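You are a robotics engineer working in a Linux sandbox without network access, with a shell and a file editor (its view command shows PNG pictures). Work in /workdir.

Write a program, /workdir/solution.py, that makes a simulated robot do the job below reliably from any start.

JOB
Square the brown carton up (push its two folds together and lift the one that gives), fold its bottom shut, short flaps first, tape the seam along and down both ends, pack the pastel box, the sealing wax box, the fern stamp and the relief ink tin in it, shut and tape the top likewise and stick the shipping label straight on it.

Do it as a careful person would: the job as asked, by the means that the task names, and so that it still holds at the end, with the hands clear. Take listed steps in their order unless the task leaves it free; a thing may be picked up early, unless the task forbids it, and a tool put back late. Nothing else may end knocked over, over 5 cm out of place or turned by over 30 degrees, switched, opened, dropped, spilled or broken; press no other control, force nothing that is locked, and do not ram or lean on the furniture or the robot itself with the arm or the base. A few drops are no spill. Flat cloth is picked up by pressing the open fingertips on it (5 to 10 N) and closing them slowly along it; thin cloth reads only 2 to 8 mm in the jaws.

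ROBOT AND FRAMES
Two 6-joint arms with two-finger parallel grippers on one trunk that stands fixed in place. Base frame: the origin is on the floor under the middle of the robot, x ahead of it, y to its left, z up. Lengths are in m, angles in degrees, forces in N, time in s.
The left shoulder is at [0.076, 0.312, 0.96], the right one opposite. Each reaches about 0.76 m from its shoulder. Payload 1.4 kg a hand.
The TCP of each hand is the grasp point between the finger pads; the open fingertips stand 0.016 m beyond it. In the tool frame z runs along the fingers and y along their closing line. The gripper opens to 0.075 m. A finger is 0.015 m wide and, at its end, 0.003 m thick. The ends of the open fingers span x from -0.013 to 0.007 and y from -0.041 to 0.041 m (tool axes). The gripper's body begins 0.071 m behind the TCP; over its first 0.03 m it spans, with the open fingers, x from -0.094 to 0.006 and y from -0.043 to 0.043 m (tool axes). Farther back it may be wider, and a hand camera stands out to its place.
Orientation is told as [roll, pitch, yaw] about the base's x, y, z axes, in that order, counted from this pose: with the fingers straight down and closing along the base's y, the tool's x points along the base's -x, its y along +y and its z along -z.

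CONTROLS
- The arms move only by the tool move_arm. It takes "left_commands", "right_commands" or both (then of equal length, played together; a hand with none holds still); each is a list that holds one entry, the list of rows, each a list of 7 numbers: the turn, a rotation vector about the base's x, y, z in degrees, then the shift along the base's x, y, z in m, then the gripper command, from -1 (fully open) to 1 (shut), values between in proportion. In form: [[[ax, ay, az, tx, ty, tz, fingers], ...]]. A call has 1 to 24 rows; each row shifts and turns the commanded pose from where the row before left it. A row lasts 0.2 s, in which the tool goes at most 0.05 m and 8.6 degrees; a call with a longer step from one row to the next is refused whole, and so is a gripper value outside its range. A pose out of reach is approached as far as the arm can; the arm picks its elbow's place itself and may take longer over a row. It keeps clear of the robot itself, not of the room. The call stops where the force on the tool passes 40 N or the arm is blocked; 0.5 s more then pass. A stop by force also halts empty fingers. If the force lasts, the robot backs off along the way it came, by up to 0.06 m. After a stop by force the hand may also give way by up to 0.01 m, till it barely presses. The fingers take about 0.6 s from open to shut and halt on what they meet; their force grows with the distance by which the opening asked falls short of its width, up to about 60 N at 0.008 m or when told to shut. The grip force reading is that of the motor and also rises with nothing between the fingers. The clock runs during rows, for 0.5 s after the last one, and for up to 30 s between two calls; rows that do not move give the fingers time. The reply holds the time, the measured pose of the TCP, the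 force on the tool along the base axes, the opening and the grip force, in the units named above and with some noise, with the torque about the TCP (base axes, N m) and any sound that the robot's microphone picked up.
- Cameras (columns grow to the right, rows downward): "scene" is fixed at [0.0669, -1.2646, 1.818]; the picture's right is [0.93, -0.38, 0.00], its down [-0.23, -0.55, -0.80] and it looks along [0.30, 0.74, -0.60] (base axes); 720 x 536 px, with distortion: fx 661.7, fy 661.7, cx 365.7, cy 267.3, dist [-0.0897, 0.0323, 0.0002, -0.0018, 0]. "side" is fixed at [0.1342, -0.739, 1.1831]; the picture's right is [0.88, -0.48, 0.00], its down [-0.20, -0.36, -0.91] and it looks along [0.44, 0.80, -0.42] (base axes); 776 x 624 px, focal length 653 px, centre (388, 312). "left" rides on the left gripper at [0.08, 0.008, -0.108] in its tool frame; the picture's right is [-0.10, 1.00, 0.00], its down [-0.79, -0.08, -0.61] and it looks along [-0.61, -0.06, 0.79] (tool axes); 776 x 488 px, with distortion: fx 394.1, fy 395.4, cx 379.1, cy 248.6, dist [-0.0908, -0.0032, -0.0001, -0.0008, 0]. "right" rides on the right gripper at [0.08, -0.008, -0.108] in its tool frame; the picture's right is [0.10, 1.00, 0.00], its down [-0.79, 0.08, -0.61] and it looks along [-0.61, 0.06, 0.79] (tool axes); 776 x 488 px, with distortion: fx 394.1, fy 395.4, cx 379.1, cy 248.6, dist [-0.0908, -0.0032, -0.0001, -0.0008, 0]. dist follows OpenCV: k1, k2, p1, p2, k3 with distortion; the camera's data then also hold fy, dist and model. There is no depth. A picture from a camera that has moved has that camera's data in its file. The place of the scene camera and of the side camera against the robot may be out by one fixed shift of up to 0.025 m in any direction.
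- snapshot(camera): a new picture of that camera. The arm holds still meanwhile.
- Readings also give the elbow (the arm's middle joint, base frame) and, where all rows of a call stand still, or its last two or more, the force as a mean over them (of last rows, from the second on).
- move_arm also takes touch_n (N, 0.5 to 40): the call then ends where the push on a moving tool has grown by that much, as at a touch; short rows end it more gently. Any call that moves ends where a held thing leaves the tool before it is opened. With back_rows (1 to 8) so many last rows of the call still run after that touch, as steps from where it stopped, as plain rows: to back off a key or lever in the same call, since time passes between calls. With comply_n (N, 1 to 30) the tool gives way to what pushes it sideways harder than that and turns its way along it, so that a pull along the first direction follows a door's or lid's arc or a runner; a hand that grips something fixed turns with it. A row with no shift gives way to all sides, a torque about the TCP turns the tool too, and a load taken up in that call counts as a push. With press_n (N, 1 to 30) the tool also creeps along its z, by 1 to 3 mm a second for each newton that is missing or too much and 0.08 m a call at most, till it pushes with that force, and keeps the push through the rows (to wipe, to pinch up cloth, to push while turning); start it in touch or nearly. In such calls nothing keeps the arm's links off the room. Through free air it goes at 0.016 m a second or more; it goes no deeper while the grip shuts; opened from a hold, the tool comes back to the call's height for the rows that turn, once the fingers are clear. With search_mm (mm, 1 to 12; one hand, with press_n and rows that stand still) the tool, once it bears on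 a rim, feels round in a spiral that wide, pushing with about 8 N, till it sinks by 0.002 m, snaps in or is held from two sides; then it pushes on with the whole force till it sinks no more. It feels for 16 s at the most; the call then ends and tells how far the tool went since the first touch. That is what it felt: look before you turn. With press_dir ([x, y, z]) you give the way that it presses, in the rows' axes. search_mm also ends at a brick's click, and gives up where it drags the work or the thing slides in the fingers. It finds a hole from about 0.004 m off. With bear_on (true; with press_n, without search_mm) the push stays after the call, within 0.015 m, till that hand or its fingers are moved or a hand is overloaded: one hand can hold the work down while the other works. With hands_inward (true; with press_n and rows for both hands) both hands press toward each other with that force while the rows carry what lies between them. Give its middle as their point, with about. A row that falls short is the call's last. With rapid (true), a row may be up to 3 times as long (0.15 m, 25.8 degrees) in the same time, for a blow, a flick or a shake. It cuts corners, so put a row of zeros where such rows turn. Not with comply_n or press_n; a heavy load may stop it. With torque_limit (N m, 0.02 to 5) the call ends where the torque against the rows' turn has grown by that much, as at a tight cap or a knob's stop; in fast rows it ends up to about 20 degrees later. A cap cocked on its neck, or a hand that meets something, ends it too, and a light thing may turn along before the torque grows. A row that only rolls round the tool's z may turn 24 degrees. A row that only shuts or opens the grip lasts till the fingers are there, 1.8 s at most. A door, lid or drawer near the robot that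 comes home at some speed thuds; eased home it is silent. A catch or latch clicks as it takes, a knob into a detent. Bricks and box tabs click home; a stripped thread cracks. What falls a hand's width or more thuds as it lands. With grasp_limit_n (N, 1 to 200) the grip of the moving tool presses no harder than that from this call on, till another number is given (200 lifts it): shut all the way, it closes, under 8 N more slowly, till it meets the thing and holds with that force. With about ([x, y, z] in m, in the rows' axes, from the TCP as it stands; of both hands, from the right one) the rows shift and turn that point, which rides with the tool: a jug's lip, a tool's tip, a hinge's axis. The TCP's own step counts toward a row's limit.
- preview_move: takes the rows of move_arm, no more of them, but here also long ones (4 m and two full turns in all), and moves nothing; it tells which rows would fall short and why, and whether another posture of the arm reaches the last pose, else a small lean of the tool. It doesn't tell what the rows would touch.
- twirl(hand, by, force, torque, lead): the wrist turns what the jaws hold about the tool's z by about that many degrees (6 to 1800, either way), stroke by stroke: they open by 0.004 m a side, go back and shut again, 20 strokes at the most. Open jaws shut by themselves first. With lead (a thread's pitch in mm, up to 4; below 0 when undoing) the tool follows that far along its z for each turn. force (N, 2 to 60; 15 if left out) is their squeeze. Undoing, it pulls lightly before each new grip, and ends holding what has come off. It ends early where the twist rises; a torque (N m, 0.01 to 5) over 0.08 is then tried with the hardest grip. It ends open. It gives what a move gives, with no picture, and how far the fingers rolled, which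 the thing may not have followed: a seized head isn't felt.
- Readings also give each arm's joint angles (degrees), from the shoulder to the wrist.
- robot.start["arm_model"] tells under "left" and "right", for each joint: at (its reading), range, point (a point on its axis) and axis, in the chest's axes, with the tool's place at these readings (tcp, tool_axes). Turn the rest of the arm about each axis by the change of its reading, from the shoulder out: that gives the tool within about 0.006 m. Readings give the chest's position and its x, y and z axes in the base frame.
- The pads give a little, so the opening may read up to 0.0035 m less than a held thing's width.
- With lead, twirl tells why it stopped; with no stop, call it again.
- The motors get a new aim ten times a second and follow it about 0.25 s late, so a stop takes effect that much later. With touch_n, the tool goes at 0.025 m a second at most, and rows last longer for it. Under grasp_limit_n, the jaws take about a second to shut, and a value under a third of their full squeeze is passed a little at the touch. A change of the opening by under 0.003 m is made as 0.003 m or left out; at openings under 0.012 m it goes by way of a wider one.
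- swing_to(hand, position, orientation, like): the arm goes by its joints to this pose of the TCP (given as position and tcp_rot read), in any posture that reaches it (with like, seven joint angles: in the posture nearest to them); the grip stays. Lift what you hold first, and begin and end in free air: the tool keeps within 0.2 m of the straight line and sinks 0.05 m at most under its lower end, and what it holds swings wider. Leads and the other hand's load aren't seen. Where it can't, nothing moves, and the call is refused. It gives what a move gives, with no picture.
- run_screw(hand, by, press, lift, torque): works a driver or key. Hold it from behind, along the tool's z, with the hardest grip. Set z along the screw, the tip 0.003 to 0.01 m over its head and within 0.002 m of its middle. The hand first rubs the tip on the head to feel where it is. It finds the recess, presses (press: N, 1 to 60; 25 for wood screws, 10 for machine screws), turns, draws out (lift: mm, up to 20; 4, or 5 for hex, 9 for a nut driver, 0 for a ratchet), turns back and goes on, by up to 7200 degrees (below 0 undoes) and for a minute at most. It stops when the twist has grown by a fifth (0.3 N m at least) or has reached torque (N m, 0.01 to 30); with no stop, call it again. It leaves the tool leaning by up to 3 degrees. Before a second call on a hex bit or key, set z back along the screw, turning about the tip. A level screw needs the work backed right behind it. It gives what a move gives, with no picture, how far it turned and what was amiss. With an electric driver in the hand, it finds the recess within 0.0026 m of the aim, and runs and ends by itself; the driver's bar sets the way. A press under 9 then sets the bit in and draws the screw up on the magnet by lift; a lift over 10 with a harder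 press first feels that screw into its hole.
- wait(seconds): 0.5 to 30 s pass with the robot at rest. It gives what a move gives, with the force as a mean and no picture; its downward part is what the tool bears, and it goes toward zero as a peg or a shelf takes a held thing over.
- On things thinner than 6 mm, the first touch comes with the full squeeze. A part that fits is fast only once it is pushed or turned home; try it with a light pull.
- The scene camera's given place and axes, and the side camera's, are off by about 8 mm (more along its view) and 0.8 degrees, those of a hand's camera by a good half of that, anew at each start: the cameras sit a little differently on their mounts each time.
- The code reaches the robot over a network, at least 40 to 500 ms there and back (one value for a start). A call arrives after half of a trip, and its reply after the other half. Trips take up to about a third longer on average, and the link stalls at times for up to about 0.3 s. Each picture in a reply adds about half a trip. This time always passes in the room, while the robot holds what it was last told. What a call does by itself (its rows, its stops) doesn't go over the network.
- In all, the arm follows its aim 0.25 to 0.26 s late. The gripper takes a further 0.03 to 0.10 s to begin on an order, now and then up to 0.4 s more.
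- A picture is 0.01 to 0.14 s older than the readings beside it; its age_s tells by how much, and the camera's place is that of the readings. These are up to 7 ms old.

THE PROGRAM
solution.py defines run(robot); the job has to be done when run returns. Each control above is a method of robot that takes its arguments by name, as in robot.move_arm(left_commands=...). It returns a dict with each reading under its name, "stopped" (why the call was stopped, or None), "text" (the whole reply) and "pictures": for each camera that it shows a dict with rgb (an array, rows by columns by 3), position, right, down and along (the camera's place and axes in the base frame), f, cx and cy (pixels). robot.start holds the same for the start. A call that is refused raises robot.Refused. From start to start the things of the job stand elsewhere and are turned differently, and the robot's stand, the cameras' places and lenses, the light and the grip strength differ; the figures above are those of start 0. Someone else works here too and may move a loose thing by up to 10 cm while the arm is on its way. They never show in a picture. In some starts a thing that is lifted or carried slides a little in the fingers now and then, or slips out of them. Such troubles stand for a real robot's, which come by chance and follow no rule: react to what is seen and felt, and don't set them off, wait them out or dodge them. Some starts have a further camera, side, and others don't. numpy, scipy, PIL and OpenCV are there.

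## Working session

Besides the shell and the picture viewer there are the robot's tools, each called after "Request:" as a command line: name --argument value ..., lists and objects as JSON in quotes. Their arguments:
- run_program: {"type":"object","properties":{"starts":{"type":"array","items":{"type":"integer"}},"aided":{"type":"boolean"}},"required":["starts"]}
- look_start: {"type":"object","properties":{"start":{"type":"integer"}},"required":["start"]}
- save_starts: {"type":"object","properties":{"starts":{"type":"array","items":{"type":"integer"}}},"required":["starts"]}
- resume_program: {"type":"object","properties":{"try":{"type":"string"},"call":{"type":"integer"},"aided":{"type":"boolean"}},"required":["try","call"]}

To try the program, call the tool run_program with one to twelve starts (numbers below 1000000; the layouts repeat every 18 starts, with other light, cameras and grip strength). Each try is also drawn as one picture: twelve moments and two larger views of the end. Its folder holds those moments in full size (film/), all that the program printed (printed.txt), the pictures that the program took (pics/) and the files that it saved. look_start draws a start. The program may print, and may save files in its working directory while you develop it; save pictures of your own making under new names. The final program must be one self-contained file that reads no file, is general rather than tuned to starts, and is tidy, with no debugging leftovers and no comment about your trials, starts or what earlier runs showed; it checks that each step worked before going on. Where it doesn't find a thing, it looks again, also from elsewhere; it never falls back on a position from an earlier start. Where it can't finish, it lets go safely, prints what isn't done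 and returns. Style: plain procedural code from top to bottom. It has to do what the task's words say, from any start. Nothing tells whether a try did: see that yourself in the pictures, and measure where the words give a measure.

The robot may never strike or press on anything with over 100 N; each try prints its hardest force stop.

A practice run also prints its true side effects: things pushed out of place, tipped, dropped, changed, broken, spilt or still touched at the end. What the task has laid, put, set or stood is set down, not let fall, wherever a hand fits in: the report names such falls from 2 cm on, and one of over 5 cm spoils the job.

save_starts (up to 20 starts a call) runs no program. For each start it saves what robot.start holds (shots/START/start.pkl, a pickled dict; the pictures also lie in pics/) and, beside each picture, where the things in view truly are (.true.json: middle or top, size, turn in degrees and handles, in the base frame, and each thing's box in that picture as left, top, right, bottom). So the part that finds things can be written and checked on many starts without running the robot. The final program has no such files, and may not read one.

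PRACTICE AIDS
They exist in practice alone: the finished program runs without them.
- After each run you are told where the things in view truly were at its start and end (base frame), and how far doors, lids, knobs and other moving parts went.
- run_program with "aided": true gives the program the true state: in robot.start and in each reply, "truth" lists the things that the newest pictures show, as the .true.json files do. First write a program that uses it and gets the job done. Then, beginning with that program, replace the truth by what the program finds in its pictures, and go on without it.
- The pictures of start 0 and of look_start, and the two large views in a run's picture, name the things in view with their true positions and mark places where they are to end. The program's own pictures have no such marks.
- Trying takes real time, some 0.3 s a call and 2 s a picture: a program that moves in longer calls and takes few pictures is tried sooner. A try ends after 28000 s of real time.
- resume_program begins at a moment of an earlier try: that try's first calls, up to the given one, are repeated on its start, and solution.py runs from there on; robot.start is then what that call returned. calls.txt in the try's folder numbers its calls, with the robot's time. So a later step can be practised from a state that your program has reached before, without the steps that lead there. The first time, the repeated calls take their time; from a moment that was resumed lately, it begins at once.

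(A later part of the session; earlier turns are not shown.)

```bash
cd /workdir; cat p/1_motion.py
```

```text
"""Makes up a carton, packs it, tapes it shut and labels it, with two soft arms.

Lengths are in m, angles in degrees, forces in N.  A pose is (position, rotation matrix) and may carry a
third entry, the force that the hand is to exert.  A spot is (x, y, yaw) on the table.  Most helpers take
stacks of their arguments too, so that many candidates can be rated at once.
"""
import itertools
import re
from functools import partial
from types import SimpleNamespace

import cv2
import numpy as np
from scipy.optimize import least_squares
from scipy.spatial.transform import Rotation

X, Y, Z = np.eye(3)
ZERO = np.zeros(3)
TABLE = 0.72
SIDE = {"left": 1, "right": -1}
OTHER = {"left": "right", "right": "left"}
g = SimpleNamespace()  # the robot, its last reply and all that is known of the scene


class Trouble(Exception):
    """A step did not work."""


# ---------------------------------------------------------------- geometry

SKEW = np.array([np.cross(np.eye(3), axis).ravel() for axis in np.eye(3)])
DOWN = np.diag([-1.0, 1.0, -1.0])


def sind(a):
    return np.sin(np.radians(a))


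def cosd(a):
    return np.cos(np.radians(a))


def wrap(a, period=360):
    return (a + period / 2) % period - period / 2


def vector(x, y, z):
    return np.stack(np.broadcast_arrays(x, y, z), -1).astype(float)


def norm(v):
    return np.linalg.norm(v, axis=-1)


def unit(v):
    return v / norm(v)[..., None]


def azimuth(v):
    return np.degrees(np.arctan2(v[..., 1], v[..., 0]))


def rot(v):
    """Rotation matrix of a rotation vector."""
    v = np.radians(v)
    a, k = norm(v)[..., None, None] / np.pi, (v @ SKEW).reshape(v.shape[:-1] + (3, 3))
    return np.eye(3) + np.sinc(a) * k + 0.5 * np.sinc(a / 2) ** 2 * k @ k


def about(axis, angle):
    return rot(np.multiply.outer(angle, axis))


def rotvec(R):
    return Rotation.from_matrix(R).as_rotvec(degrees=True)


def apply(R, v):
    return (R @ np.asarray(v, float)[..., None])[..., 0]


def axes(z, y):
    z = unit(z)
    y = unit(y - z * (y * z).sum(-1)[..., None])
    return np.stack([np.cross(y, z), y, z], -1)


def leaning(heading, lean, roll=0):
    """The tool pointing toward a heading, leaning from the vertical; roll 0 has the camera underneath."""
    return about(Z, heading) @ about(-Y, lean) @ DOWN @ about(-Z, roll)


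def with_point(P, R, point=(0, 0, 0.016), push=ZERO):
    """The pose that brings a point of the tool, as a rule the fingertips, to P."""
    return P - apply(R, point), R, push


def origin(spot):
    return np.asarray(spot) * [1, 1, 0] + TABLE * Z


def place(spot, pose):
    """A pose given in the frame of a spot, in the base frame."""
    T = about(Z, np.asarray(spot)[..., 2])
    p, R = origin(spot) + apply(T, pose[0]), T @ pose[1]
    shape = np.broadcast_shapes(p.shape[:-1], R.shape[:-2])
    push = apply(T, pose[2] if len(pose) > 2 else ZERO)
    return np.broadcast_to(p, shape + (3,)), np.broadcast_to(R, shape + (3, 3)), push


def raised(pose, height):
    return pose[0] + height * Z, pose[1]


def at(spot, point):
    return origin(spot) + apply(about(Z, np.asarray(spot)[..., 2]), point)


def beside(spot, x, y, turn=0):
    """A spot given in the frame of another."""
    return at(spot, vector(x, y, 0)) * [1, 1, 0] + vector(0, 0, np.asarray(spot)[..., 2] + turn)


def within(spot, P):
    return (P - origin(spot)) @ about(Z, spot[2])


def block(spot, middle, half):
    """A solid, (middle, axes, half sizes), that stands square in the frame of a spot."""
    return at(spot, middle), about(Z, spot[2]), np.array(half)


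def distance(P, solids):
    """Signed distance of points from the nearest solid."""
    best = np.full(P.shape[:-1], 1.0)
    for middle, R, half in solids:
        d = np.abs((P - middle) @ R) - half
        best = np.minimum(best, norm(np.maximum(d, 0)) + np.minimum(d.max(-1), 0))
    return best


# ---------------------------------------------------------------- the arms

LOW = np.array([-148, -88, 44, -88, 2, -118.0])
HIGH = np.array([173, 118, 175, 88, 178, 118.0])
STIFFNESS = np.array([80, 80, 80, 10, 10, 10.0])  # N m per radian
FRICTION = np.array([0.25, 0.85, 0.5, 0.62, 0.52, 0.4])  # how far each joint trails its aim
LIFTS = [(0, 0, 0), (7, 0, 0), (14, 0, 0), (24, 0, 0), (0, 12, 0), (0, 0, 25), (14, 14, 0), (14, 0, 30), (0, 25, 25),
         (38, 0, 0), (25, 25, 15)]  # turns of shoulder, elbow and wrist that raise the hand
EMPTY = (0, ZERO, 0.014 * Z)  # a hand's load: weight, centre of gravity, working point
FINGER_BALLS = np.array([(0, 0.001, 0.011, 0.006), (-0.004, 0.002, -0.004, 0.009), (-0.012, 0.002, -0.025, 0.016),
                         (-0.035, 0, -0.05, 0.024)])  # x, y from the pad, z, radius
HAND_BALLS = np.array([
    (-0.07, 0, -0.065, 0.03), (-0.02, 0.02, -0.08, 0.03), (-0.02, -0.02, -0.08, 0.03), (-0.068, 0.02, -0.085, 0.03),
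    (-0.068, -0.02, -0.085, 0.03), (-0.044, 0, -0.125, 0.035), (-0.044, 0, -0.166, 0.04),
    (0.03, 0, -0.118, 0.015), (0.085, 0.012, -0.113, 0.022), (0.085, -0.012, -0.113, 0.022)])
TRUNK = [(np.array([0.02, 0, 0.86]), np.eye(3), np.array([0.142, 0.42, 0.034])),
         (np.array([-0.02, 0, 1.0]), np.eye(3), np.array([0.06, 0.06, 0.6]))]


def shoulder(hand):
    return np.array([0.06, 0.3 * SIDE[hand], 0.96])


def inverse(hand, p, R):
    """Joint angles of the ideal arm for a pose."""
    s, z = -SIDE[hand], R[..., 2]
    wrist = p - 0.1664 * z - 0.044 * R[..., 0] - shoulder(hand)
    out = unit(wrist * [1, 1, 0])
    swing = np.arcsin(np.clip(out[..., 0] * z[..., 1] - out[..., 1] * z[..., 0], -1, 1))
    pitch = np.arctan2(-z[..., 2], (z * out).sum(-1))
    under = -np.sin(pitch)[..., None] * out - np.cos(pitch)[..., None] * Z
    roll = np.arctan2(-(R[..., 1] * under).sum(-1), (R[..., 0] * under).sum(-1))
    r = norm(wrist[..., :2]) - 0.074 * np.cos(pitch) - 0.02
    h = wrist[..., 2] + 0.074 * np.sin(pitch)
    upper, fore = 0.264, np.hypot(0.245, 0.06)
    bend = np.arccos(np.clip((r * r + h * h - upper ** 2 - fore ** 2) / (2 * upper * fore), -1, 1))
    q2 = np.arctan2(r, h) - np.arctan2(fore * np.sin(bend), upper + fore * np.cos(bend))
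    q3 = bend + np.arctan2(0.06, 0.245)
    q = [s * np.radians(azimuth(out)), q2, q3, pitch - q2 - q3 + np.pi / 2, np.pi / 2 - s * swing, s * roll]
    return np.degrees(np.stack(q, -1))


def forward(hand, q):
    """Pose of the ideal arm's tool, and the place and the axis of each joint."""
    s = -SIDE[hand]
    spins = np.array([s * Z, Y, Y, Y, -s * Z, s * X])
    links = [(0.02, 0, 0), (0, 0, 0.264), (0.245, 0, 0.06), (0.074, 0, 0), ZERO, (0.1664, 0, -0.044)]
    turns = rot(spins * (q - [0, 0, 90, 0, 90, 0])[..., None])
    p, R, places, pins = shoulder(hand) + 0 * q[..., :3], np.eye(3), [], []
    for i in range(6):
        R = R @ turns[..., i, :, :]
        places.append(p)
        pins.append(R @ spins[i])
        p = p + R @ links[i]
    return p, R @ np.c_[-Z, Y, X], np.stack(places, -2), np.stack(pins, -2)


def joint_error(arm, q, weight=0):
    """True less read joint angles: fixed offsets, and the give of three joints under the arm's weight."""
    slope = q[..., 1] + q[..., 2] - 90
    wrist = (1.3 + 0.24 * weight) * cosd(slope + q[..., 3])
    elbow = wrist + (20 + weight) * (0.245 * cosd(slope) + 0.06 * sind(slope))
    upper = elbow + (32 + weight) * 0.264 * sind(q[..., 1])
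    return arm["offset"] + np.stack([upper - 8, elbow - 5, wrist], -1) * arm["give"] @ np.eye(6)[1:4]


def joints_for(hand, p, R, *_):
    """What the joints read when the tool is truly at a pose."""
    arm = g.arm[hand]
    q = inverse(hand, p - arm["shift"], R)
    return q - joint_error(arm, q - arm["offset"], g.load[hand][0])


def pose_of(hand, q):
    """The tool's true pose when the joints read q."""
    p, R, _, _ = forward(hand, q + joint_error(g.arm[hand], q, g.load[hand][0]))
    return p + g.arm[hand]["shift"], R


def slack(q):
    """Degrees left to the nearest joint limit."""
    return np.minimum((q - LOW) * [1, 1, 0.7, 1, 1, 1], HIGH - q).min(-1)


def ease(hand, pose):
    return slack(joints_for(hand, *pose))


def read_pose(hand):
    R = Rotation.from_euler("xyz", g.reply[hand + "_tcp_rot"], degrees=True).as_matrix()
    return np.array(g.reply[hand + "_position"]), R @ DOWN


def joints(hand):
    return inverse(hand, *read_pose(hand))


def measured(hand):
    return pose_of(hand, joints(hand))


def point_of(hand, point=(0, 0, 0.016)):
    p, R = measured(hand)
    return p + R @ point


def opening(hand):
    return g.reply[hand + "_grip_width"]


def lever(hand, q, point):
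    """Joint torques per newton of force at a point of the tool."""
    p, R, places, pins = forward(hand, q)
    return np.cross(pins, p + R @ point - places)


def force(hand):
    """The force that the hand exerts at its working point, reckoned from how far the joints give."""
    q = joints(hand)
    weight, middle, point = g.load[hand]
    give = np.radians(inverse(hand, *g.command[hand]) - q - 0.7 * FRICTION * g.way[hand])
    torque = give * STIFFNESS - weight * lever(hand, q, middle)[:, 2]
    trust = 1 / (FRICTION * STIFFNESS)
    return np.linalg.lstsq(lever(hand, q, point) * trust[:, None], torque * trust, rcond=None)[0]


def balls(hand, pose, width=None):
    """The arm, the fingers, the hand and what it carries as balls: their middles and their radii."""
    p, R, shift = pose[0], pose[1], g.arm[hand]["shift"]
    finger = FINGER_BALLS + [0, (g.jaws[hand] if width is None else width) / 2, 0, 0]
    held = np.vstack([finger, finger * [1, -1, 1, 1], HAND_BALLS, g.carried[hand]])
    places = forward(hand, inverse(hand, p - shift, R))[2] + shift
    share = np.maximum(0, 1 - np.abs(np.linspace(1, 3, 11)[:, None] - np.arange(6)))
    middles = [share @ places, p[..., None, :] + held[:, :3] @ np.swapaxes(R, -1, -2)]
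    return np.concatenate(middles, -2), np.r_[np.full(11, 0.045), held[:, 3]]


def apart(a, b):
    return (norm(a[0][..., :, None, :] - b[0][..., None, :, :]) - a[1][:, None] - b[1]).min((-1, -2))


def clearance(hand, pose, solids, other=None, touched=(), width=None):
    """Least gap between an arm and the solids, the trunk, itself and the balls of the other arm.

    The fingers may meet the touched solids, and the rest may come close to them.
    """
    P, r = balls(hand, pose, width)
    gaps = [(distance(P, solids) - r).min(-1),
            np.delete(distance(P, touched) - r, np.s_[11:19], -1).min(-1) + 0.008,
            (distance(P, TRUNK) - r - np.clip(0.06 - 1.5 * r, -0.005, 0.013))[..., 5:].min(-1),
            apart((P[..., :5, :], r[:5]), (P[..., 19:, :], r[19:])) - 0.015]
    return np.min(gaps + ([] if other is None else [apart((P, r), other)]), 0)


def rate(moments, solids, touched=(), width=None):
    """How well moments, each with a pose for one hand or both, suit the arms: up to 10, under 0 not at all."""
    score = 10
    for moment in moments:
        for hand, pose in moment.items():
            other = balls("right", moment["right"], width) if hand == "left" and "right" in moment else None
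            gap = clearance(hand, pose, solids, other, touched, width)
            score = np.minimum(score, np.minimum(ease(hand, pose) - 2, 500 * (gap - 0.002)))
    return score


def options(*ranges):
    """All combinations of values, as one array for each range."""
    return np.array(list(itertools.product(*ranges)), float).T


# ---------------------------------------------------------------- moving

def aim(hand, p, R, push):
    """The command under which the soft arm comes to a pose and pushes there with a force."""
    q = joints_for(hand, p, R)
    weight, middle, point = g.load[hand]
    g.way[hand] = np.clip(g.way[hand] + (q - g.q[hand]) / 0.12, -1, 1)
    g.trim[hand] = g.trim[hand] * np.exp(-np.abs(q - g.q[hand]).max() / 15)
    g.q[hand] = q
    torque = weight * lever(hand, q, middle)[:, 2] + lever(hand, q, point) @ push
    q = q + np.degrees(torque / STIFFNESS) + g.trim[hand] + FRICTION * g.way[hand]
    return forward(hand, np.clip(q, LOW + [1, 1, -6, 1, 1, 1], HIGH - 1))[:2]


def send(commands, **options):
    """Plays lists of commanded poses, one list a hand."""
    rows = {hand: [] for hand in commands}
    for poses in zip(*commands.values()):
        steps = [np.r_[rotvec(R @ g.command[hand][1].T), p - g.command[hand][0]]
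                 for hand, (p, R) in zip(commands, poses)]
        parts = 1 + int(max(max(norm(step[:3]) / 8.4, norm(step[3:]) / 0.048) for step in steps))
        for hand, step, pose in zip(commands, steps, poses):
            rows[hand] += [[*map(float, step / parts), float(1 - g.jaws[hand] / 0.0375)]] * parts
            g.command[hand] = pose
    for i in range(0, len(rows[hand]), 24):
        g.reply = g.robot.move_arm(**{hand + "_commands": [rows[hand][i:i + 24]] for hand in rows}, **options)
        text = g.reply["text"]
        g.heard += re.findall(r"\b(?:rip|snap)\b", text)
        g.astray |= {hand for hand in rows if hand + " hand out of reach" in text}
        misses = re.findall(r"short by ([\d.]+) m and ([\d.]+) degrees", text)
        if g.reply["stopped"] or any(float(shift) > 0.012 or float(turn) > 5 for shift, turn in misses):
            g.astray |= set(rows)
            for hand in rows:
                g.command[hand], g.want[hand], g.q[hand] = read_pose(hand), (*measured(hand), ZERO), joints(hand)
            raise Trouble("an arm fell short of its way: " + str(g.reply["stopped"] or "out of reach"))


def go(left=None, right=None, step=0.04, turn=7.0, rows=1, by_joints=False, jaws=None, **options):
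    """Moves one hand or both through a pose or a list of poses, with the jaws at the given openings."""
    paths = {hand: path if isinstance(path, list) else [path]
             for hand, path in (("left", left), ("right", right)) if path is not None}
    for hand in jaws or {}:
        paths.setdefault(hand, [g.want[hand]] * max(map(len, paths.values()), default=1))
    if min(ease(hand, pose) for hand in paths for pose in paths[hand]) < -6:
        raise Trouble("a pose is out of reach")
    g.jaws.update(jaws or {})
    commands = {hand: [] for hand in paths}
    for goals in zip(*paths.values()):
        legs = [(hand, g.want[hand], (*goal, ZERO)[:3]) for hand, goal in zip(paths, goals)]
        count = max(max(norm(rotvec(b[1] @ a[1].T)) / turn, norm(b[0] - a[0]) / step) for _, a, b in legs)
        count = max(rows, int(np.ceil(count - 1e-6)))
        for hand, a, b in legs:
            spin, qa, qb = rotvec(b[1] @ a[1].T), joints_for(hand, *a), joints_for(hand, *b)
            for s in np.arange(1, count + 1) / count:
                straight = a[0] + s * (b[0] - a[0]), rot(s * spin) @ a[1]
                pose = pose_of(hand, qa + s * (qb - qa)) if by_joints else straight
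                commands[hand].append(aim(hand, *pose, a[2] + s * (b[2] - a[2])))
            g.want[hand] = b
    send(commands, **options)


def settle(*hands, within=0.002):
    """Trims the aim of hands in free air till they are where they should be."""
    for _ in range(3):
        off = [hand for hand in hands if norm(measured(hand)[0] - g.want[hand][0]) > within]
        if not off:
            return
        for hand in off:
            error = g.q[hand] - joints(hand)
            large = np.abs(error) > 0.1
            g.trim[hand] = g.trim[hand] + large * np.where(error * g.way[hand] > 0, error, error / 2)
            g.way[hand] = np.where(large, np.sign(error), g.way[hand])
        go(**{hand: g.want[hand] for hand in off})


def rejoin(hand):
    """After a row has fallen short, the commanded pose is unknown: in free air this makes it known again."""
    g.command[hand] = p, R = read_pose(hand)
    angles = Rotation.from_matrix(R @ DOWN).as_euler("xyz", degrees=True)
    try:
        g.reply = g.robot.swing_to(hand=hand, position=p.tolist(), orientation=angles.tolist(),
                                   like=list(g.reply[hand + "_joint angles"]))
        g.astray.remove(hand)
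    except g.robot.Refused:
        g.command[hand] = forward(hand, joints(hand) + 0.7 * FRICTION * g.way[hand])[:2]
    g.trim[hand] = np.zeros(6)
    go(**{hand: g.want[hand]})


def back_off(hand, reach=0.06, solids=None):
    """Draws a hand out of the work along the freest straight way."""
    p, R = g.want[hand][:2]
    ways = reach * unit(options(*[(-1, -0.5, 0, 0.5, 1)] * 2, (0.15, 0.6, 1.5)).T)
    poses = p + ways[:, None] * np.linspace(0.25, 1, 4)[:, None], R
    other = balls(OTHER[hand], measured(OTHER[hand]))
    gaps = np.array([clearance(hand, poses, [solid], other) for solid in solids or everything()])
    score = np.minimum(gaps, 0.03).sum((0, 2)) + 2 * np.minimum(gaps.min(0), 0.01).sum(1)
    score += 0.02 * np.minimum(ease(hand, poses), 2).min(1) + 0.1 * ways @ (Z - R[:, 2])
    go(**{hand: (p + ways[score.argmax()], R)}, step=0.02)


def route(hand, goal, solids, other):
    """The safest way by the joints to a pose: (gap that it lacks, poses on the way)."""
    ends = joints_for(hand, *g.want[hand]), joints_for(hand, *goal)
    times = np.r_[np.linspace(0, 1, 7), np.linspace(1, 2, 24), np.linspace(2, 3, 7)]
    for count in (1, 4, len(LIFTS)):
        lifts = np.array(list(itertools.product(LIFTS[:count], repeat=2)))
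        corners = np.repeat([np.repeat(ends, 2, 0)], len(lifts), 0)
        corners[:, 1:3, 1:4] = np.maximum(corners[:, 1:3, 1:4] - lifts, LOW[1:4] + 3)
        p, R = pose_of(hand, np.maximum(0, 1 - np.abs(times[:, None] - np.arange(4))) @ corners)
        gap = clearance(hand, (p, R), solids, other)
        need = np.minimum(gap[0, 0] + 0.15 * norm(p - p[0, 0]), gap[0, -1] + 0.15 * norm(p - p[0, -1])) - 0.004
        lack = np.maximum(np.minimum(need, 0.035) - gap, 0).max(1)
        best = np.argmin(lack + 1e-5 * lifts.sum((1, 2)))
        if lack[best] < 0.001:
            break
    return lack[best], [pose_of(hand, q) for q in corners[best, 1:3]] + [goal]


def travel(jaws=None, **goals):
    """Takes hands to poses through free air, over all that stands on the table, one after the other."""
    solids = everything()
    plans = []
    for order in itertools.permutations(goals):
        poses, ways = dict(g.want), []
        for hand in order:
            ways.append((hand, *route(hand, goals[hand], solids, balls(OTHER[hand], poses[OTHER[hand]]))))
            poses[hand] = goals[hand]
        plans.append(ways)
    for hand, _, path in min(plans, key=lambda ways: max(way[1] for way in ways)):
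        if norm(path[0][0] - g.want[hand][0]) > 0.002:
            go(**{hand: path[:1]}, by_joints=True)
        go(**{hand: path[1:]}, by_joints=True, jaws={hand: (jaws or g.jaws).get(hand, g.jaws[hand])})
        if hand in g.astray:
            rejoin(hand)


def begin(robot):
    g.robot, g.reply = robot, robot.start
    g.arm = {hand: {"offset": np.zeros(6), "give": np.array([0.1, 0.15, 0.15]), "shift": ZERO,
                    "mount": np.zeros(6)} for hand in SIDE}
    g.load, g.carried = dict.fromkeys(SIDE, EMPTY), dict.fromkeys(SIDE, np.zeros((0, 4)))
    g.command = {hand: read_pose(hand) for hand in SIDE}
    g.want = {hand: (*measured(hand), ZERO) for hand in SIDE}
    g.q, g.jaws = {hand: joints(hand) for hand in SIDE}, dict.fromkeys(SIDE, 0.075)
    g.way, g.trim = dict.fromkeys(SIDE, np.zeros(6)), dict.fromkeys(SIDE, np.zeros(6))
    g.scene_error, g.cast = np.zeros(6), {}
    g.table = g.board = g.carton = g.gun = g.grip = g.feeder = None
    g.goods, g.astray, g.heard = {}, set(), []
```

```bash
cd /workdir; cat p/5_carton.py
```

```text
# ---------------------------------------------------------------- making up the carton

FLAT = {"lying": True, "square": 2, "foot": 0, "flaps": np.zeros(4)}
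LYING = {**FLAT, "square": 90}
STANDING = {"lying": False, "square": 90, "flaps": np.zeros(4)}
FOLD_LIFTER, FOLD_JAWS = axes(vector(0.1, sind(30), -cosd(30)), Y), 0.044
LEDGE = np.array([-0.121, 0.07, 0])  # where the lower layer of the flat carton juts out under the upper one


def placed(spot, moments):
    return [{hand: place(spot, pose) for hand, pose in moment.items()} for moment in moments]


def suits(spots, moments, width=0.03):
    """Scores of spots for moments that are given in their frame."""
    return rate(placed(spots, moments), surroundings(), TABLE_TOP, width)


def room(spots, overhang=0.015, **state):
    """Scores of spots as places for the carton in some state: clear of other things and firmly on the table."""
    P = at(spots[..., None, :], within(g.carton["spot"], carton_points(**state)))
    depth = within(g.table, P)[..., :2].min((-1, -2))
    return 400 * np.minimum(distance(P, surroundings()).min(-1) - 0.008, depth + overhang)


def choose_spot(what, wish, turns, *scorers):
    """The spot that suits all scorers and lies nearest to a wish."""
    spots = options(np.arange(0.26, 0.56, 0.01), np.arange(-0.32, 0.17, 0.02), turns).T
    score = np.full(len(spots), 5.0)
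    for scorer in scorers:
        score = np.minimum(score, scorer(spots))
        rank = score - 12 * norm((spots - wish) * [1, 1, 0.003])
        keep = np.argsort(-rank)[:max(60, (score > 0).sum())]
        spots, score, rank = spots[keep], score[keep], rank[keep]
    D.plan = score[0]
    log("   spot", what, spots[0], score[0])
    return best(spots, rank + 100 * (score > -4) - 50, what)


def drag_pose(hand, x, y, heading, lean, up=0):
    return with_point(vector(x, y * SIDE[hand], 0.008 + up), leaning(heading, lean), (0.006, 0, 0.016))


def drag(goal):
    """Slides the flat carton to a spot under the fingertips of both hands."""
    spots = np.linspace(g.carton["spot"], goal, 5)
    styles, poses = options((-0.08, 0, 0.07), (0.06, 0.09, 0.12), range(-90, 91, 10), range(15, 46, 5)), {}
    for hand in SIDE:
        x, y, heading, lean = styles
        score = suits(spots[::2, None], [{hand: drag_pose(hand, *styles, up)} for up in (0, 0.04)]).min(0)
        aside = np.abs(heading + goal[2] - azimuth(origin(goal) - shoulder(hand)))
        style = best(styles.T, np.minimum(score, 6) + 4 - 0.05 * np.abs(lean - 25) - 0.015 * aside + 30 * (y - 0.12),
                     "slide the carton", -3)
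        poses[hand] = partial(drag_pose, hand, *style)
    approach({hand: place(spots[0], poses[hand](0.06)) for hand in SIDE}, dict.fromkeys(SIDE, 0.03), 0.03)
    spots[0] = g.carton["spot"]
    act(**{hand: poses[hand](0.012) for hand in SIDE})
    settle(*SIDE, within=0.003)
    act(**{hand: (*poses[hand]()[:2], -6 * Z) for hand in SIDE}, rows=5)
    paths = {hand: [place(spot, poses[hand]())[:2] for spot in spots] for hand in SIDE}
    go(**{hand: [(*pose, 2.4 * unit(path[-1][0] - path[0][0]) - 6 * Z) for pose in path[1:]] + [path[-1]]
          for hand, path in paths.items()}, step=0.008, rows=3)
    g.carton["spot"] = goal
    act(**{hand: poses[hand](0.06) for hand in SIDE})
    locate_carton()


def act(left=None, right=None, **options):
    """Like go, for poses in the carton's frame."""
    def convert(path):
        return [convert(pose) for pose in path] if isinstance(path, list) else path and place(g.carton["spot"], path)

    go(convert(left), convert(right), **options)


def approach(poses, jaws, leeway=0.015):
    """Takes hands to poses near the carton and sees that it is still there."""
    travel(**poses, jaws=jaws)
    if locate_carton() > leeway:
        raise Trouble("the carton has moved")


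def fold_pose(angle, radius=0.133, up=0, push=ZERO):
    """The pad of the right hand's lower finger at the flat carton's right fold, with its wall raised by an angle."""
    low = np.interp(angle, (120, 150), (0.003, -0.0055))
    P = vector(-0.104, -0.035 - radius * cosd(angle), radius * sind(angle) - low + up)
    R = about(Y, 0.4 * np.clip(angle - 60, 0, 40)) @ FOLD_LIFTER
    return with_point(P, R, (0, -FOLD_JAWS / 2, 0.016), push)


def ledge_pose(spot, shift=ZERO, roll=0, push=0):
    """The left fingertips at the flat carton's ledge, rolled back to let the upper layer rise."""
    R = axes(vector(sind(20), np.interp(spot[..., 1], (-0.3, -0.2), (-0.45, -0.15)), -cosd(20)), X)
    return place(spot, with_point(LEDGE + shift, about(-Y, roll) @ R, (0.006, 0, 0.016), -push * Z))


def flat_spot():
    """Where the carton can be squared up."""
    def reach(spots):
        moments = [{"left": ledge_pose(spots, roll=roll), "right": place(spots, fold_pose(angle, radius))}
                   for angle, radius, roll in ((2, 0.16, 0), (60, 0.133, 13))]
        return rate(moments + [{"right": place(spots, fold_pose(146))}], surroundings(), TABLE_TOP, 0.02)

    return choose_spot("square the carton up", g.carton["spot"], range(-45, 26, 5), partial(room, overhang=0.04, **FLAT),
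                       lambda spots: 400 * (within(g.table, at(spots, LEDGE))[:, 0] - 0.022),
                       lambda spots: room(beside(spots, 0, SHORT + 0.058), 1, **{**FLAT, "square": 146}), reach)


def lay_ready():
    """Slides the flat carton to where it can be squared up, round what is in the way."""
    goal = flat_spot()
    for _ in range(7):
        spot = g.carton["spot"]
        if norm((goal - spot) * [1, 1, 0.003]) < 0.014:
            return
        ways = np.vstack([goal, (spot + goal) / 2 + options(*[np.arange(-3, 4) * 0.02] * 2, (-16, -8, 0, 8, 16)).T])
        legs = np.concatenate([np.linspace(spot, ways, 5), np.linspace(ways, goal, 5)])
        score = np.minimum(room(legs, 0.07, **FLAT), min(room(spot, 0.07, **FLAT), 0)).min(0)
        way = ways[np.argmax(score - 5 * norm((ways - goal) * [1, 1, 0.003]))]
        attempt(drag, spot + (way - spot) / max(1, norm((way - spot) * [1, 1, 0.004]) / 0.16))


def square_up():
    """Holds the flat carton's lower layer, pushes the right fold toward the left one and lifts it over the top."""
    def holding(ahead, up, roll=0, push=0, aside=0):
        return ledge_pose(spot, vector(ahead, aside, level["left"] + up), roll, push)

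    def lifting(angle, radius=0.133, up=0, push=ZERO):
        return place(flat(), fold_pose(angle, radius, level["right"] + up, push))

    def flat():
        return beside(g.carton["spot"], 0, SHORT * (cosd(g.carton["square"]) - 1))

    begun = g.carton["square"]
    if abs(begun - 90) < 22:
        return
    if begun < 10:
        lay_ready()
    spot, level, roll = flat(), dict.fromkeys(SIDE, 0), 13 * (begun > 10)
    first = (2, 0.158) if begun < 17 else (begun - 14, 0.133)
    approach({"left": holding(-0.016, 0.05, roll), "right": lifting(*first, 0.05)}, {"left": 0, "right": FOLD_JAWS})
    spot = flat()
    go(left=holding(-0.016, 0.012, roll), right=lifting(*first, 0.012))
    settle(*SIDE, within=0.003)
    go(left=holding(-0.016, 0, roll, 1.5), right=lifting(*first, 0, -1.5 * Z), step=0.004)
    level = {hand: np.clip(measured(hand)[0][2] - g.want[hand][0][2], -0.007, 0.007) for hand in SIDE}
    log("   level", level)
    go(left=holding(-0.016, 0.006, roll), right=lifting(*first, 0.02), rows=2)
    for ahead in (-0.008, 0.002, 0.01):
        go(left=holding(ahead, 0.006, roll), step=0.003)
        settle("left")
    go(left=holding(0.012, -0.002, roll), step=0.002)
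    ahead, aside, up = (measured("left")[0] - holding(0, 0, roll)[0]) @ about(Z, spot[2])
    log("   ledge", ahead, aside, up)
    go(left=holding(ahead, up - 0.006, roll, 10, aside), rows=5)
    g.carton["spot"] = beside(g.carton["spot"], 0.01, 0)
    locate_carton()
    go(right=lifting(*first, 0.001), step=0.006)
    settle("right")
    if begun < 17:
        go(right=[lifting(2, 0.134)] + [lifting(2, 0.134, push=3 * Y)] * 2, step=0.004, rows=2)
    for angles in ((6,), (14, 24), (40, 60, 80), (95, 110, 125)):
        angles = np.maximum(angles, begun)
        go(left=[holding(ahead, up - 0.006, min(13, 0.7 * angle), 10, aside) for angle in angles],
           right=[lifting(angle, push=np.interp(angle, (24, 60), (4, 1)) * Y) for angle in angles], step=0.008)
    go(left=holding(ahead - 0.005, up + 0.005, 13, 0, aside), rows=2)
    back_off("left", 0.07, TABLE_TOP + carton_solids(spot=beside(flat(), 0, SHORT + 0.058), square=146))
    go(right=[lifting(angle, push=-2 * Z) for angle in (135, 146)], step=0.008)
    g.reply = g.robot.wait(seconds=3)
    go(right=[lifting(angle) for angle in (135, 120, 105, 90, 75)] + [lifting(75, up=0.04)], step=0.015)
    states = [{"spot": beside(flat(), 0, SHORT * (1 - cosd(angle))), "square": angle} for angle in (90, 65, 40, 18, 2)]
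    g.carton.update(states[0])
    locate_carton("left", states=states)
    if abs(g.carton["square"] - 90) > 22:
        raise Trouble("the carton is not square")


def flap_pose(start, end, foot, square, heading, aside, droop, rise, share, lift=0, back=0):
    """The left hand on the upper long flap of the lying carton, which has gone a share of the way to standing."""
    spot = start + (end - start) * [share, share, min(1, 1.5 * share)]
    tipped = about(Y, 90 * share)
    P = vector(-0.106 - back, 0.7 * back - SHORT * cosd(square) - aside, 0.0718)
    height = foot * sind(90 * share) + (SHORT + CARD) * cosd(90 * share) + lift
    R = about(Y, droop * max(0, 1 - 4 * share) - rise * max(0, 4 * share - 3)) @ about(Z, -heading) @ axes(X, Z)
    return place(spot, (apply(tipped, P) + height * Z, tipped @ R))


def stand_up(goal):
    """Takes the lying carton by its upper long flap and stands it on its far end."""
    foot = carton_level({**g.carton, **STANDING})
    styles = options((25, 35, 45, 55, 65), (-0.08, -0.06, -0.03, 0), (0, 6, 12, 18), (0, 6, 12))

    def pose(*args):
        return flap_pose(g.carton["spot"], goal, foot, g.carton["square"], *args)

    stations = (0, 0, 0.055), (0,), (0.5, 0.012), (0.75, 0.012), (1, 0.012), (1, 0, 0.05)
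    score = rate([{"left": pose(*styles, *station)} for station in stations], surroundings() + TABLE_TOP)
    heading, aside, droop, rise = styles
    style = best(styles.T, np.minimum(score, 8) - 0.2 * (droop + rise) - 0.02 * np.abs(heading - 40) + 10 * aside,
                 "stand the carton up", -9)
    park("right")
    approach({"left": pose(*style, 0, 0, 0.055)}, {"left": 0.05})
    go(left=pose(*style, 0, 0, 0.045))
    settle("left", within=0.003)
    go(left=pose(*style, 0), step=0.015)
    go(jaws={"left": 0}, rows=4)
    go(left=[pose(*style, share, 0.012) for share in (0.1, 0.2, 0.33, 0.5, 0.66, 0.8, 0.9, 1)], step=0.025, turn=6)
    go(left=pose(*style, 1, -0.002), step=0.005)
    go(jaws={"left": 0.05}, rows=4)
    go(left=pose(*style, 1, 0, 0.05))
    lying = dict(g.carton)
    g.carton.update(lying=False, spot=goal)
    locate_carton("left", states=({}, lying))
    if g.carton["lying"]:
        raise Trouble("the carton does not stand")


def clamp_pose(hand, P, lean, push=0, gap=0):
    """The pad of the open hand's outer finger on an end wall, abreast of a point of the carton's frame."""
    side = SIDE[hand]
    R = axes(vector(sind(lean), -0.65 * side, -cosd(lean)), Y)
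    return with_point(P + side * (LONG + CARD + gap) * Y, R, (0, side * 0.0375, 0.016), -side * push * Y)


def transfer(stations):
    """Clamps the carton between both hands and takes it through stations: (spot, point in its frame, lean)."""
    def poses(spot, P, lean, push=0, gap=0, up=0):
        return {hand: place(spot, clamp_pose(hand, P + up * Z, lean, push, gap)) for hand in SIDE}

    start, end = stations()[0], stations()[-1]
    approach(poses(*start, 0, 0.025, 0.03), dict.fromkeys(SIDE, 0.075))
    start = stations()[0]
    go(**poses(*start, 0, 0.012))
    settle(*SIDE, within=0.003)
    go(**poses(*start, 2), step=0.004, rows=4)
    go(**poses(*start, 5), rows=4)
    for station in stations()[1:]:
        go(**poses(*station, 5), step=0.012, turn=4)
    go(**poses(*end, 5, 0, -0.004), rows=2)
    go(**poses(*end), rows=4)
    go(**poses(*end, 0, 0.015, 0.01))
    go(**poses(*end, 0, 0.03, 0.05))


def lying_stations(goal):
    """The way of the hands that take the lying carton to another spot."""
    start, P = g.carton["spot"], vector(0, 0, 0.122)
    first = P - 0.05 * cosd(g.carton["square"]) * Y
    return [(start + share * (goal - start), first + lift * Z, 26)
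            for share, lift in ((0, 0), (0.05, 0.008), (0.5, 0.01), (1, 0.008), (1, 0))]


def toppling_stations(goal):
    """The way of the hands that lay the standing carton down on its far wall."""
    start, edge = beside(g.carton["spot"], SHORT + CARD, 0), beside(goal, -TUBE, 0)
    held = vector(-0.1218, 0, TUBE + 0.028)
    return [(start + share * (edge - start), about(Y, angle) @ held + lift * Z, lean) for share, angle, lift, lean in (
        (0, 0, 0, 70), (0.05, 15, 0.004, 63), (0.3, 35, 0.012, 52), (0.65, 50, 0.012, 39), (1, 60, 0.01, 30),
        (1, 65, -0.002, 26), (1, 78, -0.002, 26), (1, 90, 0, 26))]


def lying_fit(spots):
    """Scores of spots as places from which the lying carton can be stood up."""
    styles, lying = options((30, 45, 60), (-0.08, -0.04), (5, 12), [0]), spots[:, None]
    moments = [{"left": flap_pose(lying, lying, TUBE, 90, *styles, 0, 0, back)} for back in (0, 0.055)]
    return rate(moments, surroundings() + TABLE_TOP).max(1)


def lying_spot(stations, wish, **state):
    """Where the carton, taken along the given stations, can lie to be stood up."""
    def clamping(spots):
        moments = [{hand: place(spot, clamp_pose(hand, P, lean)) for hand in SIDE}
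                   for spot, P, lean in stations(spots)[:1:-2]]
        return rate(moments, surroundings() + TABLE_TOP, width=0.075)

    return choose_spot("lay the carton down", wish, range(-50, 1, 5), partial(room, overhang=0.04, **state), clamping,
                       lying_fit)


def standing_spot(wish, foot, moments):
    """Where the carton can stand with its long walls across the way ahead, for moments in its frame."""
    return choose_spot("stand the carton", wish, range(-15, 16, 5), partial(room, **STANDING, foot=foot),
                       partial(suits, moments=moments))


def flap_push(hand, kind, level, square, angle, width=None, gap=0, up=0, push=0):
    """A hand on the short or long flap of its side, folded by an angle: pose, point of contact, hinge, way out.

    On the short flaps and on the far long flap the outer finger's pad pushes, on the near one the fingertips.
    """
    side = SIDE[hand]
    if kind == "short":
        along = vector(sind(square), -cosd(square), 0)
        out = unit(Y + (np.cross(Z, along) - Y) * np.clip(1 - angle / 40, 0, 1))
        hinge = vector(0, side * (LONG + CARD / 2), level + SHORT_CREASE) + 0.012 * along
        along, lean = np.cross(out, Z), np.interp(angle, (20, 90), (42, 28))
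        R = (about(Z, -side * np.interp(angle, (60, 115), (0, 50)))
             @ about(along, -side * np.interp(angle, (0, 60, 115), (8, 16, 4)))
             @ axes(along * sind(lean) - Z * cosd(lean), out))
    else:
        out, hinge = X, vector(side * (SHORT + CARD / 2), side * 0.008, level + LONG_CREASE)
        R = about(Y, np.interp(angle, (0, 50, 90), (8, 20, 12))) @ leaning(-90, 52) if side > 0 else leaning(0, 58)
    out = side * out
    normal, width = out * cosd(angle) + Z * sind(angle), flap_jaws(hand, kind, angle) if width is None else width
    point = vector(np.clip(-0.03 * normal @ R[:, 0], -0.012, 0.007), round(R[:, 1] @ out) * width / 2, 0.016)
    gap += CARD / 2 + 0.02 * max(0, R[:, 2] @ normal)
    P = hinge + (0.057 if kind == "short" else 0.059) * (Z * cosd(angle) - out * sind(angle)) + gap * normal + up * Z
    return with_point(P, R, point, -push * normal), point, hinge, out


def flap_jaws(hand, kind, angle):
    if kind == "short":
        return np.interp(angle, (45, 65, 95), (0.05, 0.04, 0))
    return np.interp(angle, *(((10, 40, 60), (0.045, 0.032, 0.02)) if hand == "left" else ((40, 70), (0.06, 0.01))))


def folding_moments(kind, foot):
    level = BODY if foot else TUBE
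    return [{hand: flap_push(hand, kind, level, 90, angle, up=up)[0] for hand in SIDE}
            for angle, up in ((0, 0.04), (0, 0), (60, 0), (150 if kind == "short" else 30, 0))]


def swing_flaps(kind, goal, seconds):
    """Folds both short or both long flaps in, following their give, and holds them till the creases have set."""
    level, square = carton_level(g.carton), g.carton["square"]
    jaws = {hand: flap_jaws(hand, kind, 0) for hand in SIDE}
    angles = dict(zip(("right", "left"), g.carton["flaps"][2:] if kind == "short" else g.carton["flaps"]))

    def poses(angles, **options):
        return {hand: place(g.carton["spot"], flap_push(hand, kind, level, square, angles[hand], jaws[hand], **options)[0])
                for hand in SIDE}

    approach(poses(angles, gap=0.015, up=0.04), jaws)
    square = g.carton["square"]
    settle(*SIDE, within=0.003)
    go(**poses(angles, gap=0.012), step=0.01)
    settle(*SIDE, within=0.003)
    go(**poses({hand: angles[hand] + 5 for hand in SIDE}, push=3), step=0.006)
    for _ in range(24):
        last, angles, pushes = angles, {}, {}
        for hand in SIDE:
            _, point, hinge, out = flap_push(hand, kind, level, square, last[hand], opening(hand))
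            arm = within(g.carton["spot"], point_of(hand, point)) - hinge
            angles[hand] = np.degrees(np.arctan2(-arm @ out, arm[2])) + 2
            normal = about(Z, g.carton["spot"][2]) @ (out * cosd(angles[hand]) + Z * sind(angles[hand]))
            pushes[hand] = np.clip(-force(hand) @ normal, 2, 11)
        least = min(angles.values())
        log("      est", ints(angles.values()), ints(pushes.values()))
        if least > goal - 7 or least > 125 and all(angles[hand] < last[hand] + 1.5 for hand in SIDE):
            break
        stride = 11 if least < 40 else 16.5
        jaws, moves = {hand: flap_jaws(hand, kind, least) for hand in SIDE}, {}
        for hand in SIDE:
            push = pushes[hand] * np.interp(angles[hand] - last[hand], (3, stride), (1.1, 0.85))
            moves[hand] = poses(dict.fromkeys(SIDE, min(goal, angles[hand] + stride, least + stride + 8)), push=push)[hand]
        go(**moves, jaws=jaws, step=0.008, rows=2)
    else:
        raise Trouble("the flaps do not fold")
    g.reply = g.robot.wait(seconds=seconds)
    return poses


def fold_short_flaps():
    poses, inward = swing_flaps("short", 152, 15), dict.fromkeys(SIDE, 110)
    go(**poses(inward, up=0.045), step=0.02)
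    go(**poses(inward, up=0.09))
    g.carton.update(square=90, flaps=np.r_[g.carton["flaps"][:2], 92, 92])
    locate_carton("left")


def fold_long_flaps():
    swing_flaps("long", 84, 8)
    ahead = about(Z, g.carton["spot"][2]) @ X
    go(**{hand: [(measured(hand)[0] + up * (Z + 0.2 * side * ahead), g.want[hand][1]) for up in (0.01, 0.07)]
          for hand, side in SIDE.items()}, step=0.015)
    g.carton.update(flaps=np.array([48.0, 48, 90, 90]))
    locate_carton("left")


def pinch_pose(spot, level, side, aside, lean, back=0, lift=0):
    """The left hand on the upright near or far long flap."""
    R = leaning(-90, lean)
    P = vector(side * (SHORT + CARD / 2), aside, level + 0.106 + lift)
    return place(spot, (P - back * unit(R[..., 2] - Z), R))


def turn_to(goal):
    """Takes the standing carton by a long flap to another spot."""
    level, styles = carton_level(g.carton), options((1, -1), (-0.03, 0, 0.03), (20, 30, 40, 50))
    if norm((goal - g.carton["spot"]) * [1, 1, 0.003]) < 0.015:
        return
    spots = np.linspace(g.carton["spot"], goal, 3)
    score = rate([{"left": pinch_pose(spot, level, *styles, back)} for spot in spots for back in (0, 0.05)], surroundings())
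    score = np.minimum(score, rate([{"left": pinch_pose(spots[0], level, *styles)}], carton_solids()[6:]) + 3)
    style = best(styles.T, score - 30 * np.abs(styles[1]) - 0.05 * np.abs(styles[2] - 40), "turn the carton", -5)
    park("right")
    approach({"left": pinch_pose(spots[0], level, *style, 0.05)}, {"left": 0.04})
    settle("left", within=0.003)
    spots = np.linspace(g.carton["spot"], goal, 5)
    go(left=pinch_pose(spots[0], level, *style), step=0.015)
    go(jaws={"left": 0}, rows=4)
    go(left=[pinch_pose(spot, level, *style, 0, 0.006) for spot in spots], step=0.02, turn=5)
    go(left=pinch_pose(goal, level, *style), rows=2)
    go(jaws={"left": 0.04}, rows=4)
    go(left=pinch_pose(goal, level, *style, 0.06))
    g.carton["spot"] = goal
    locate_carton("left")
```

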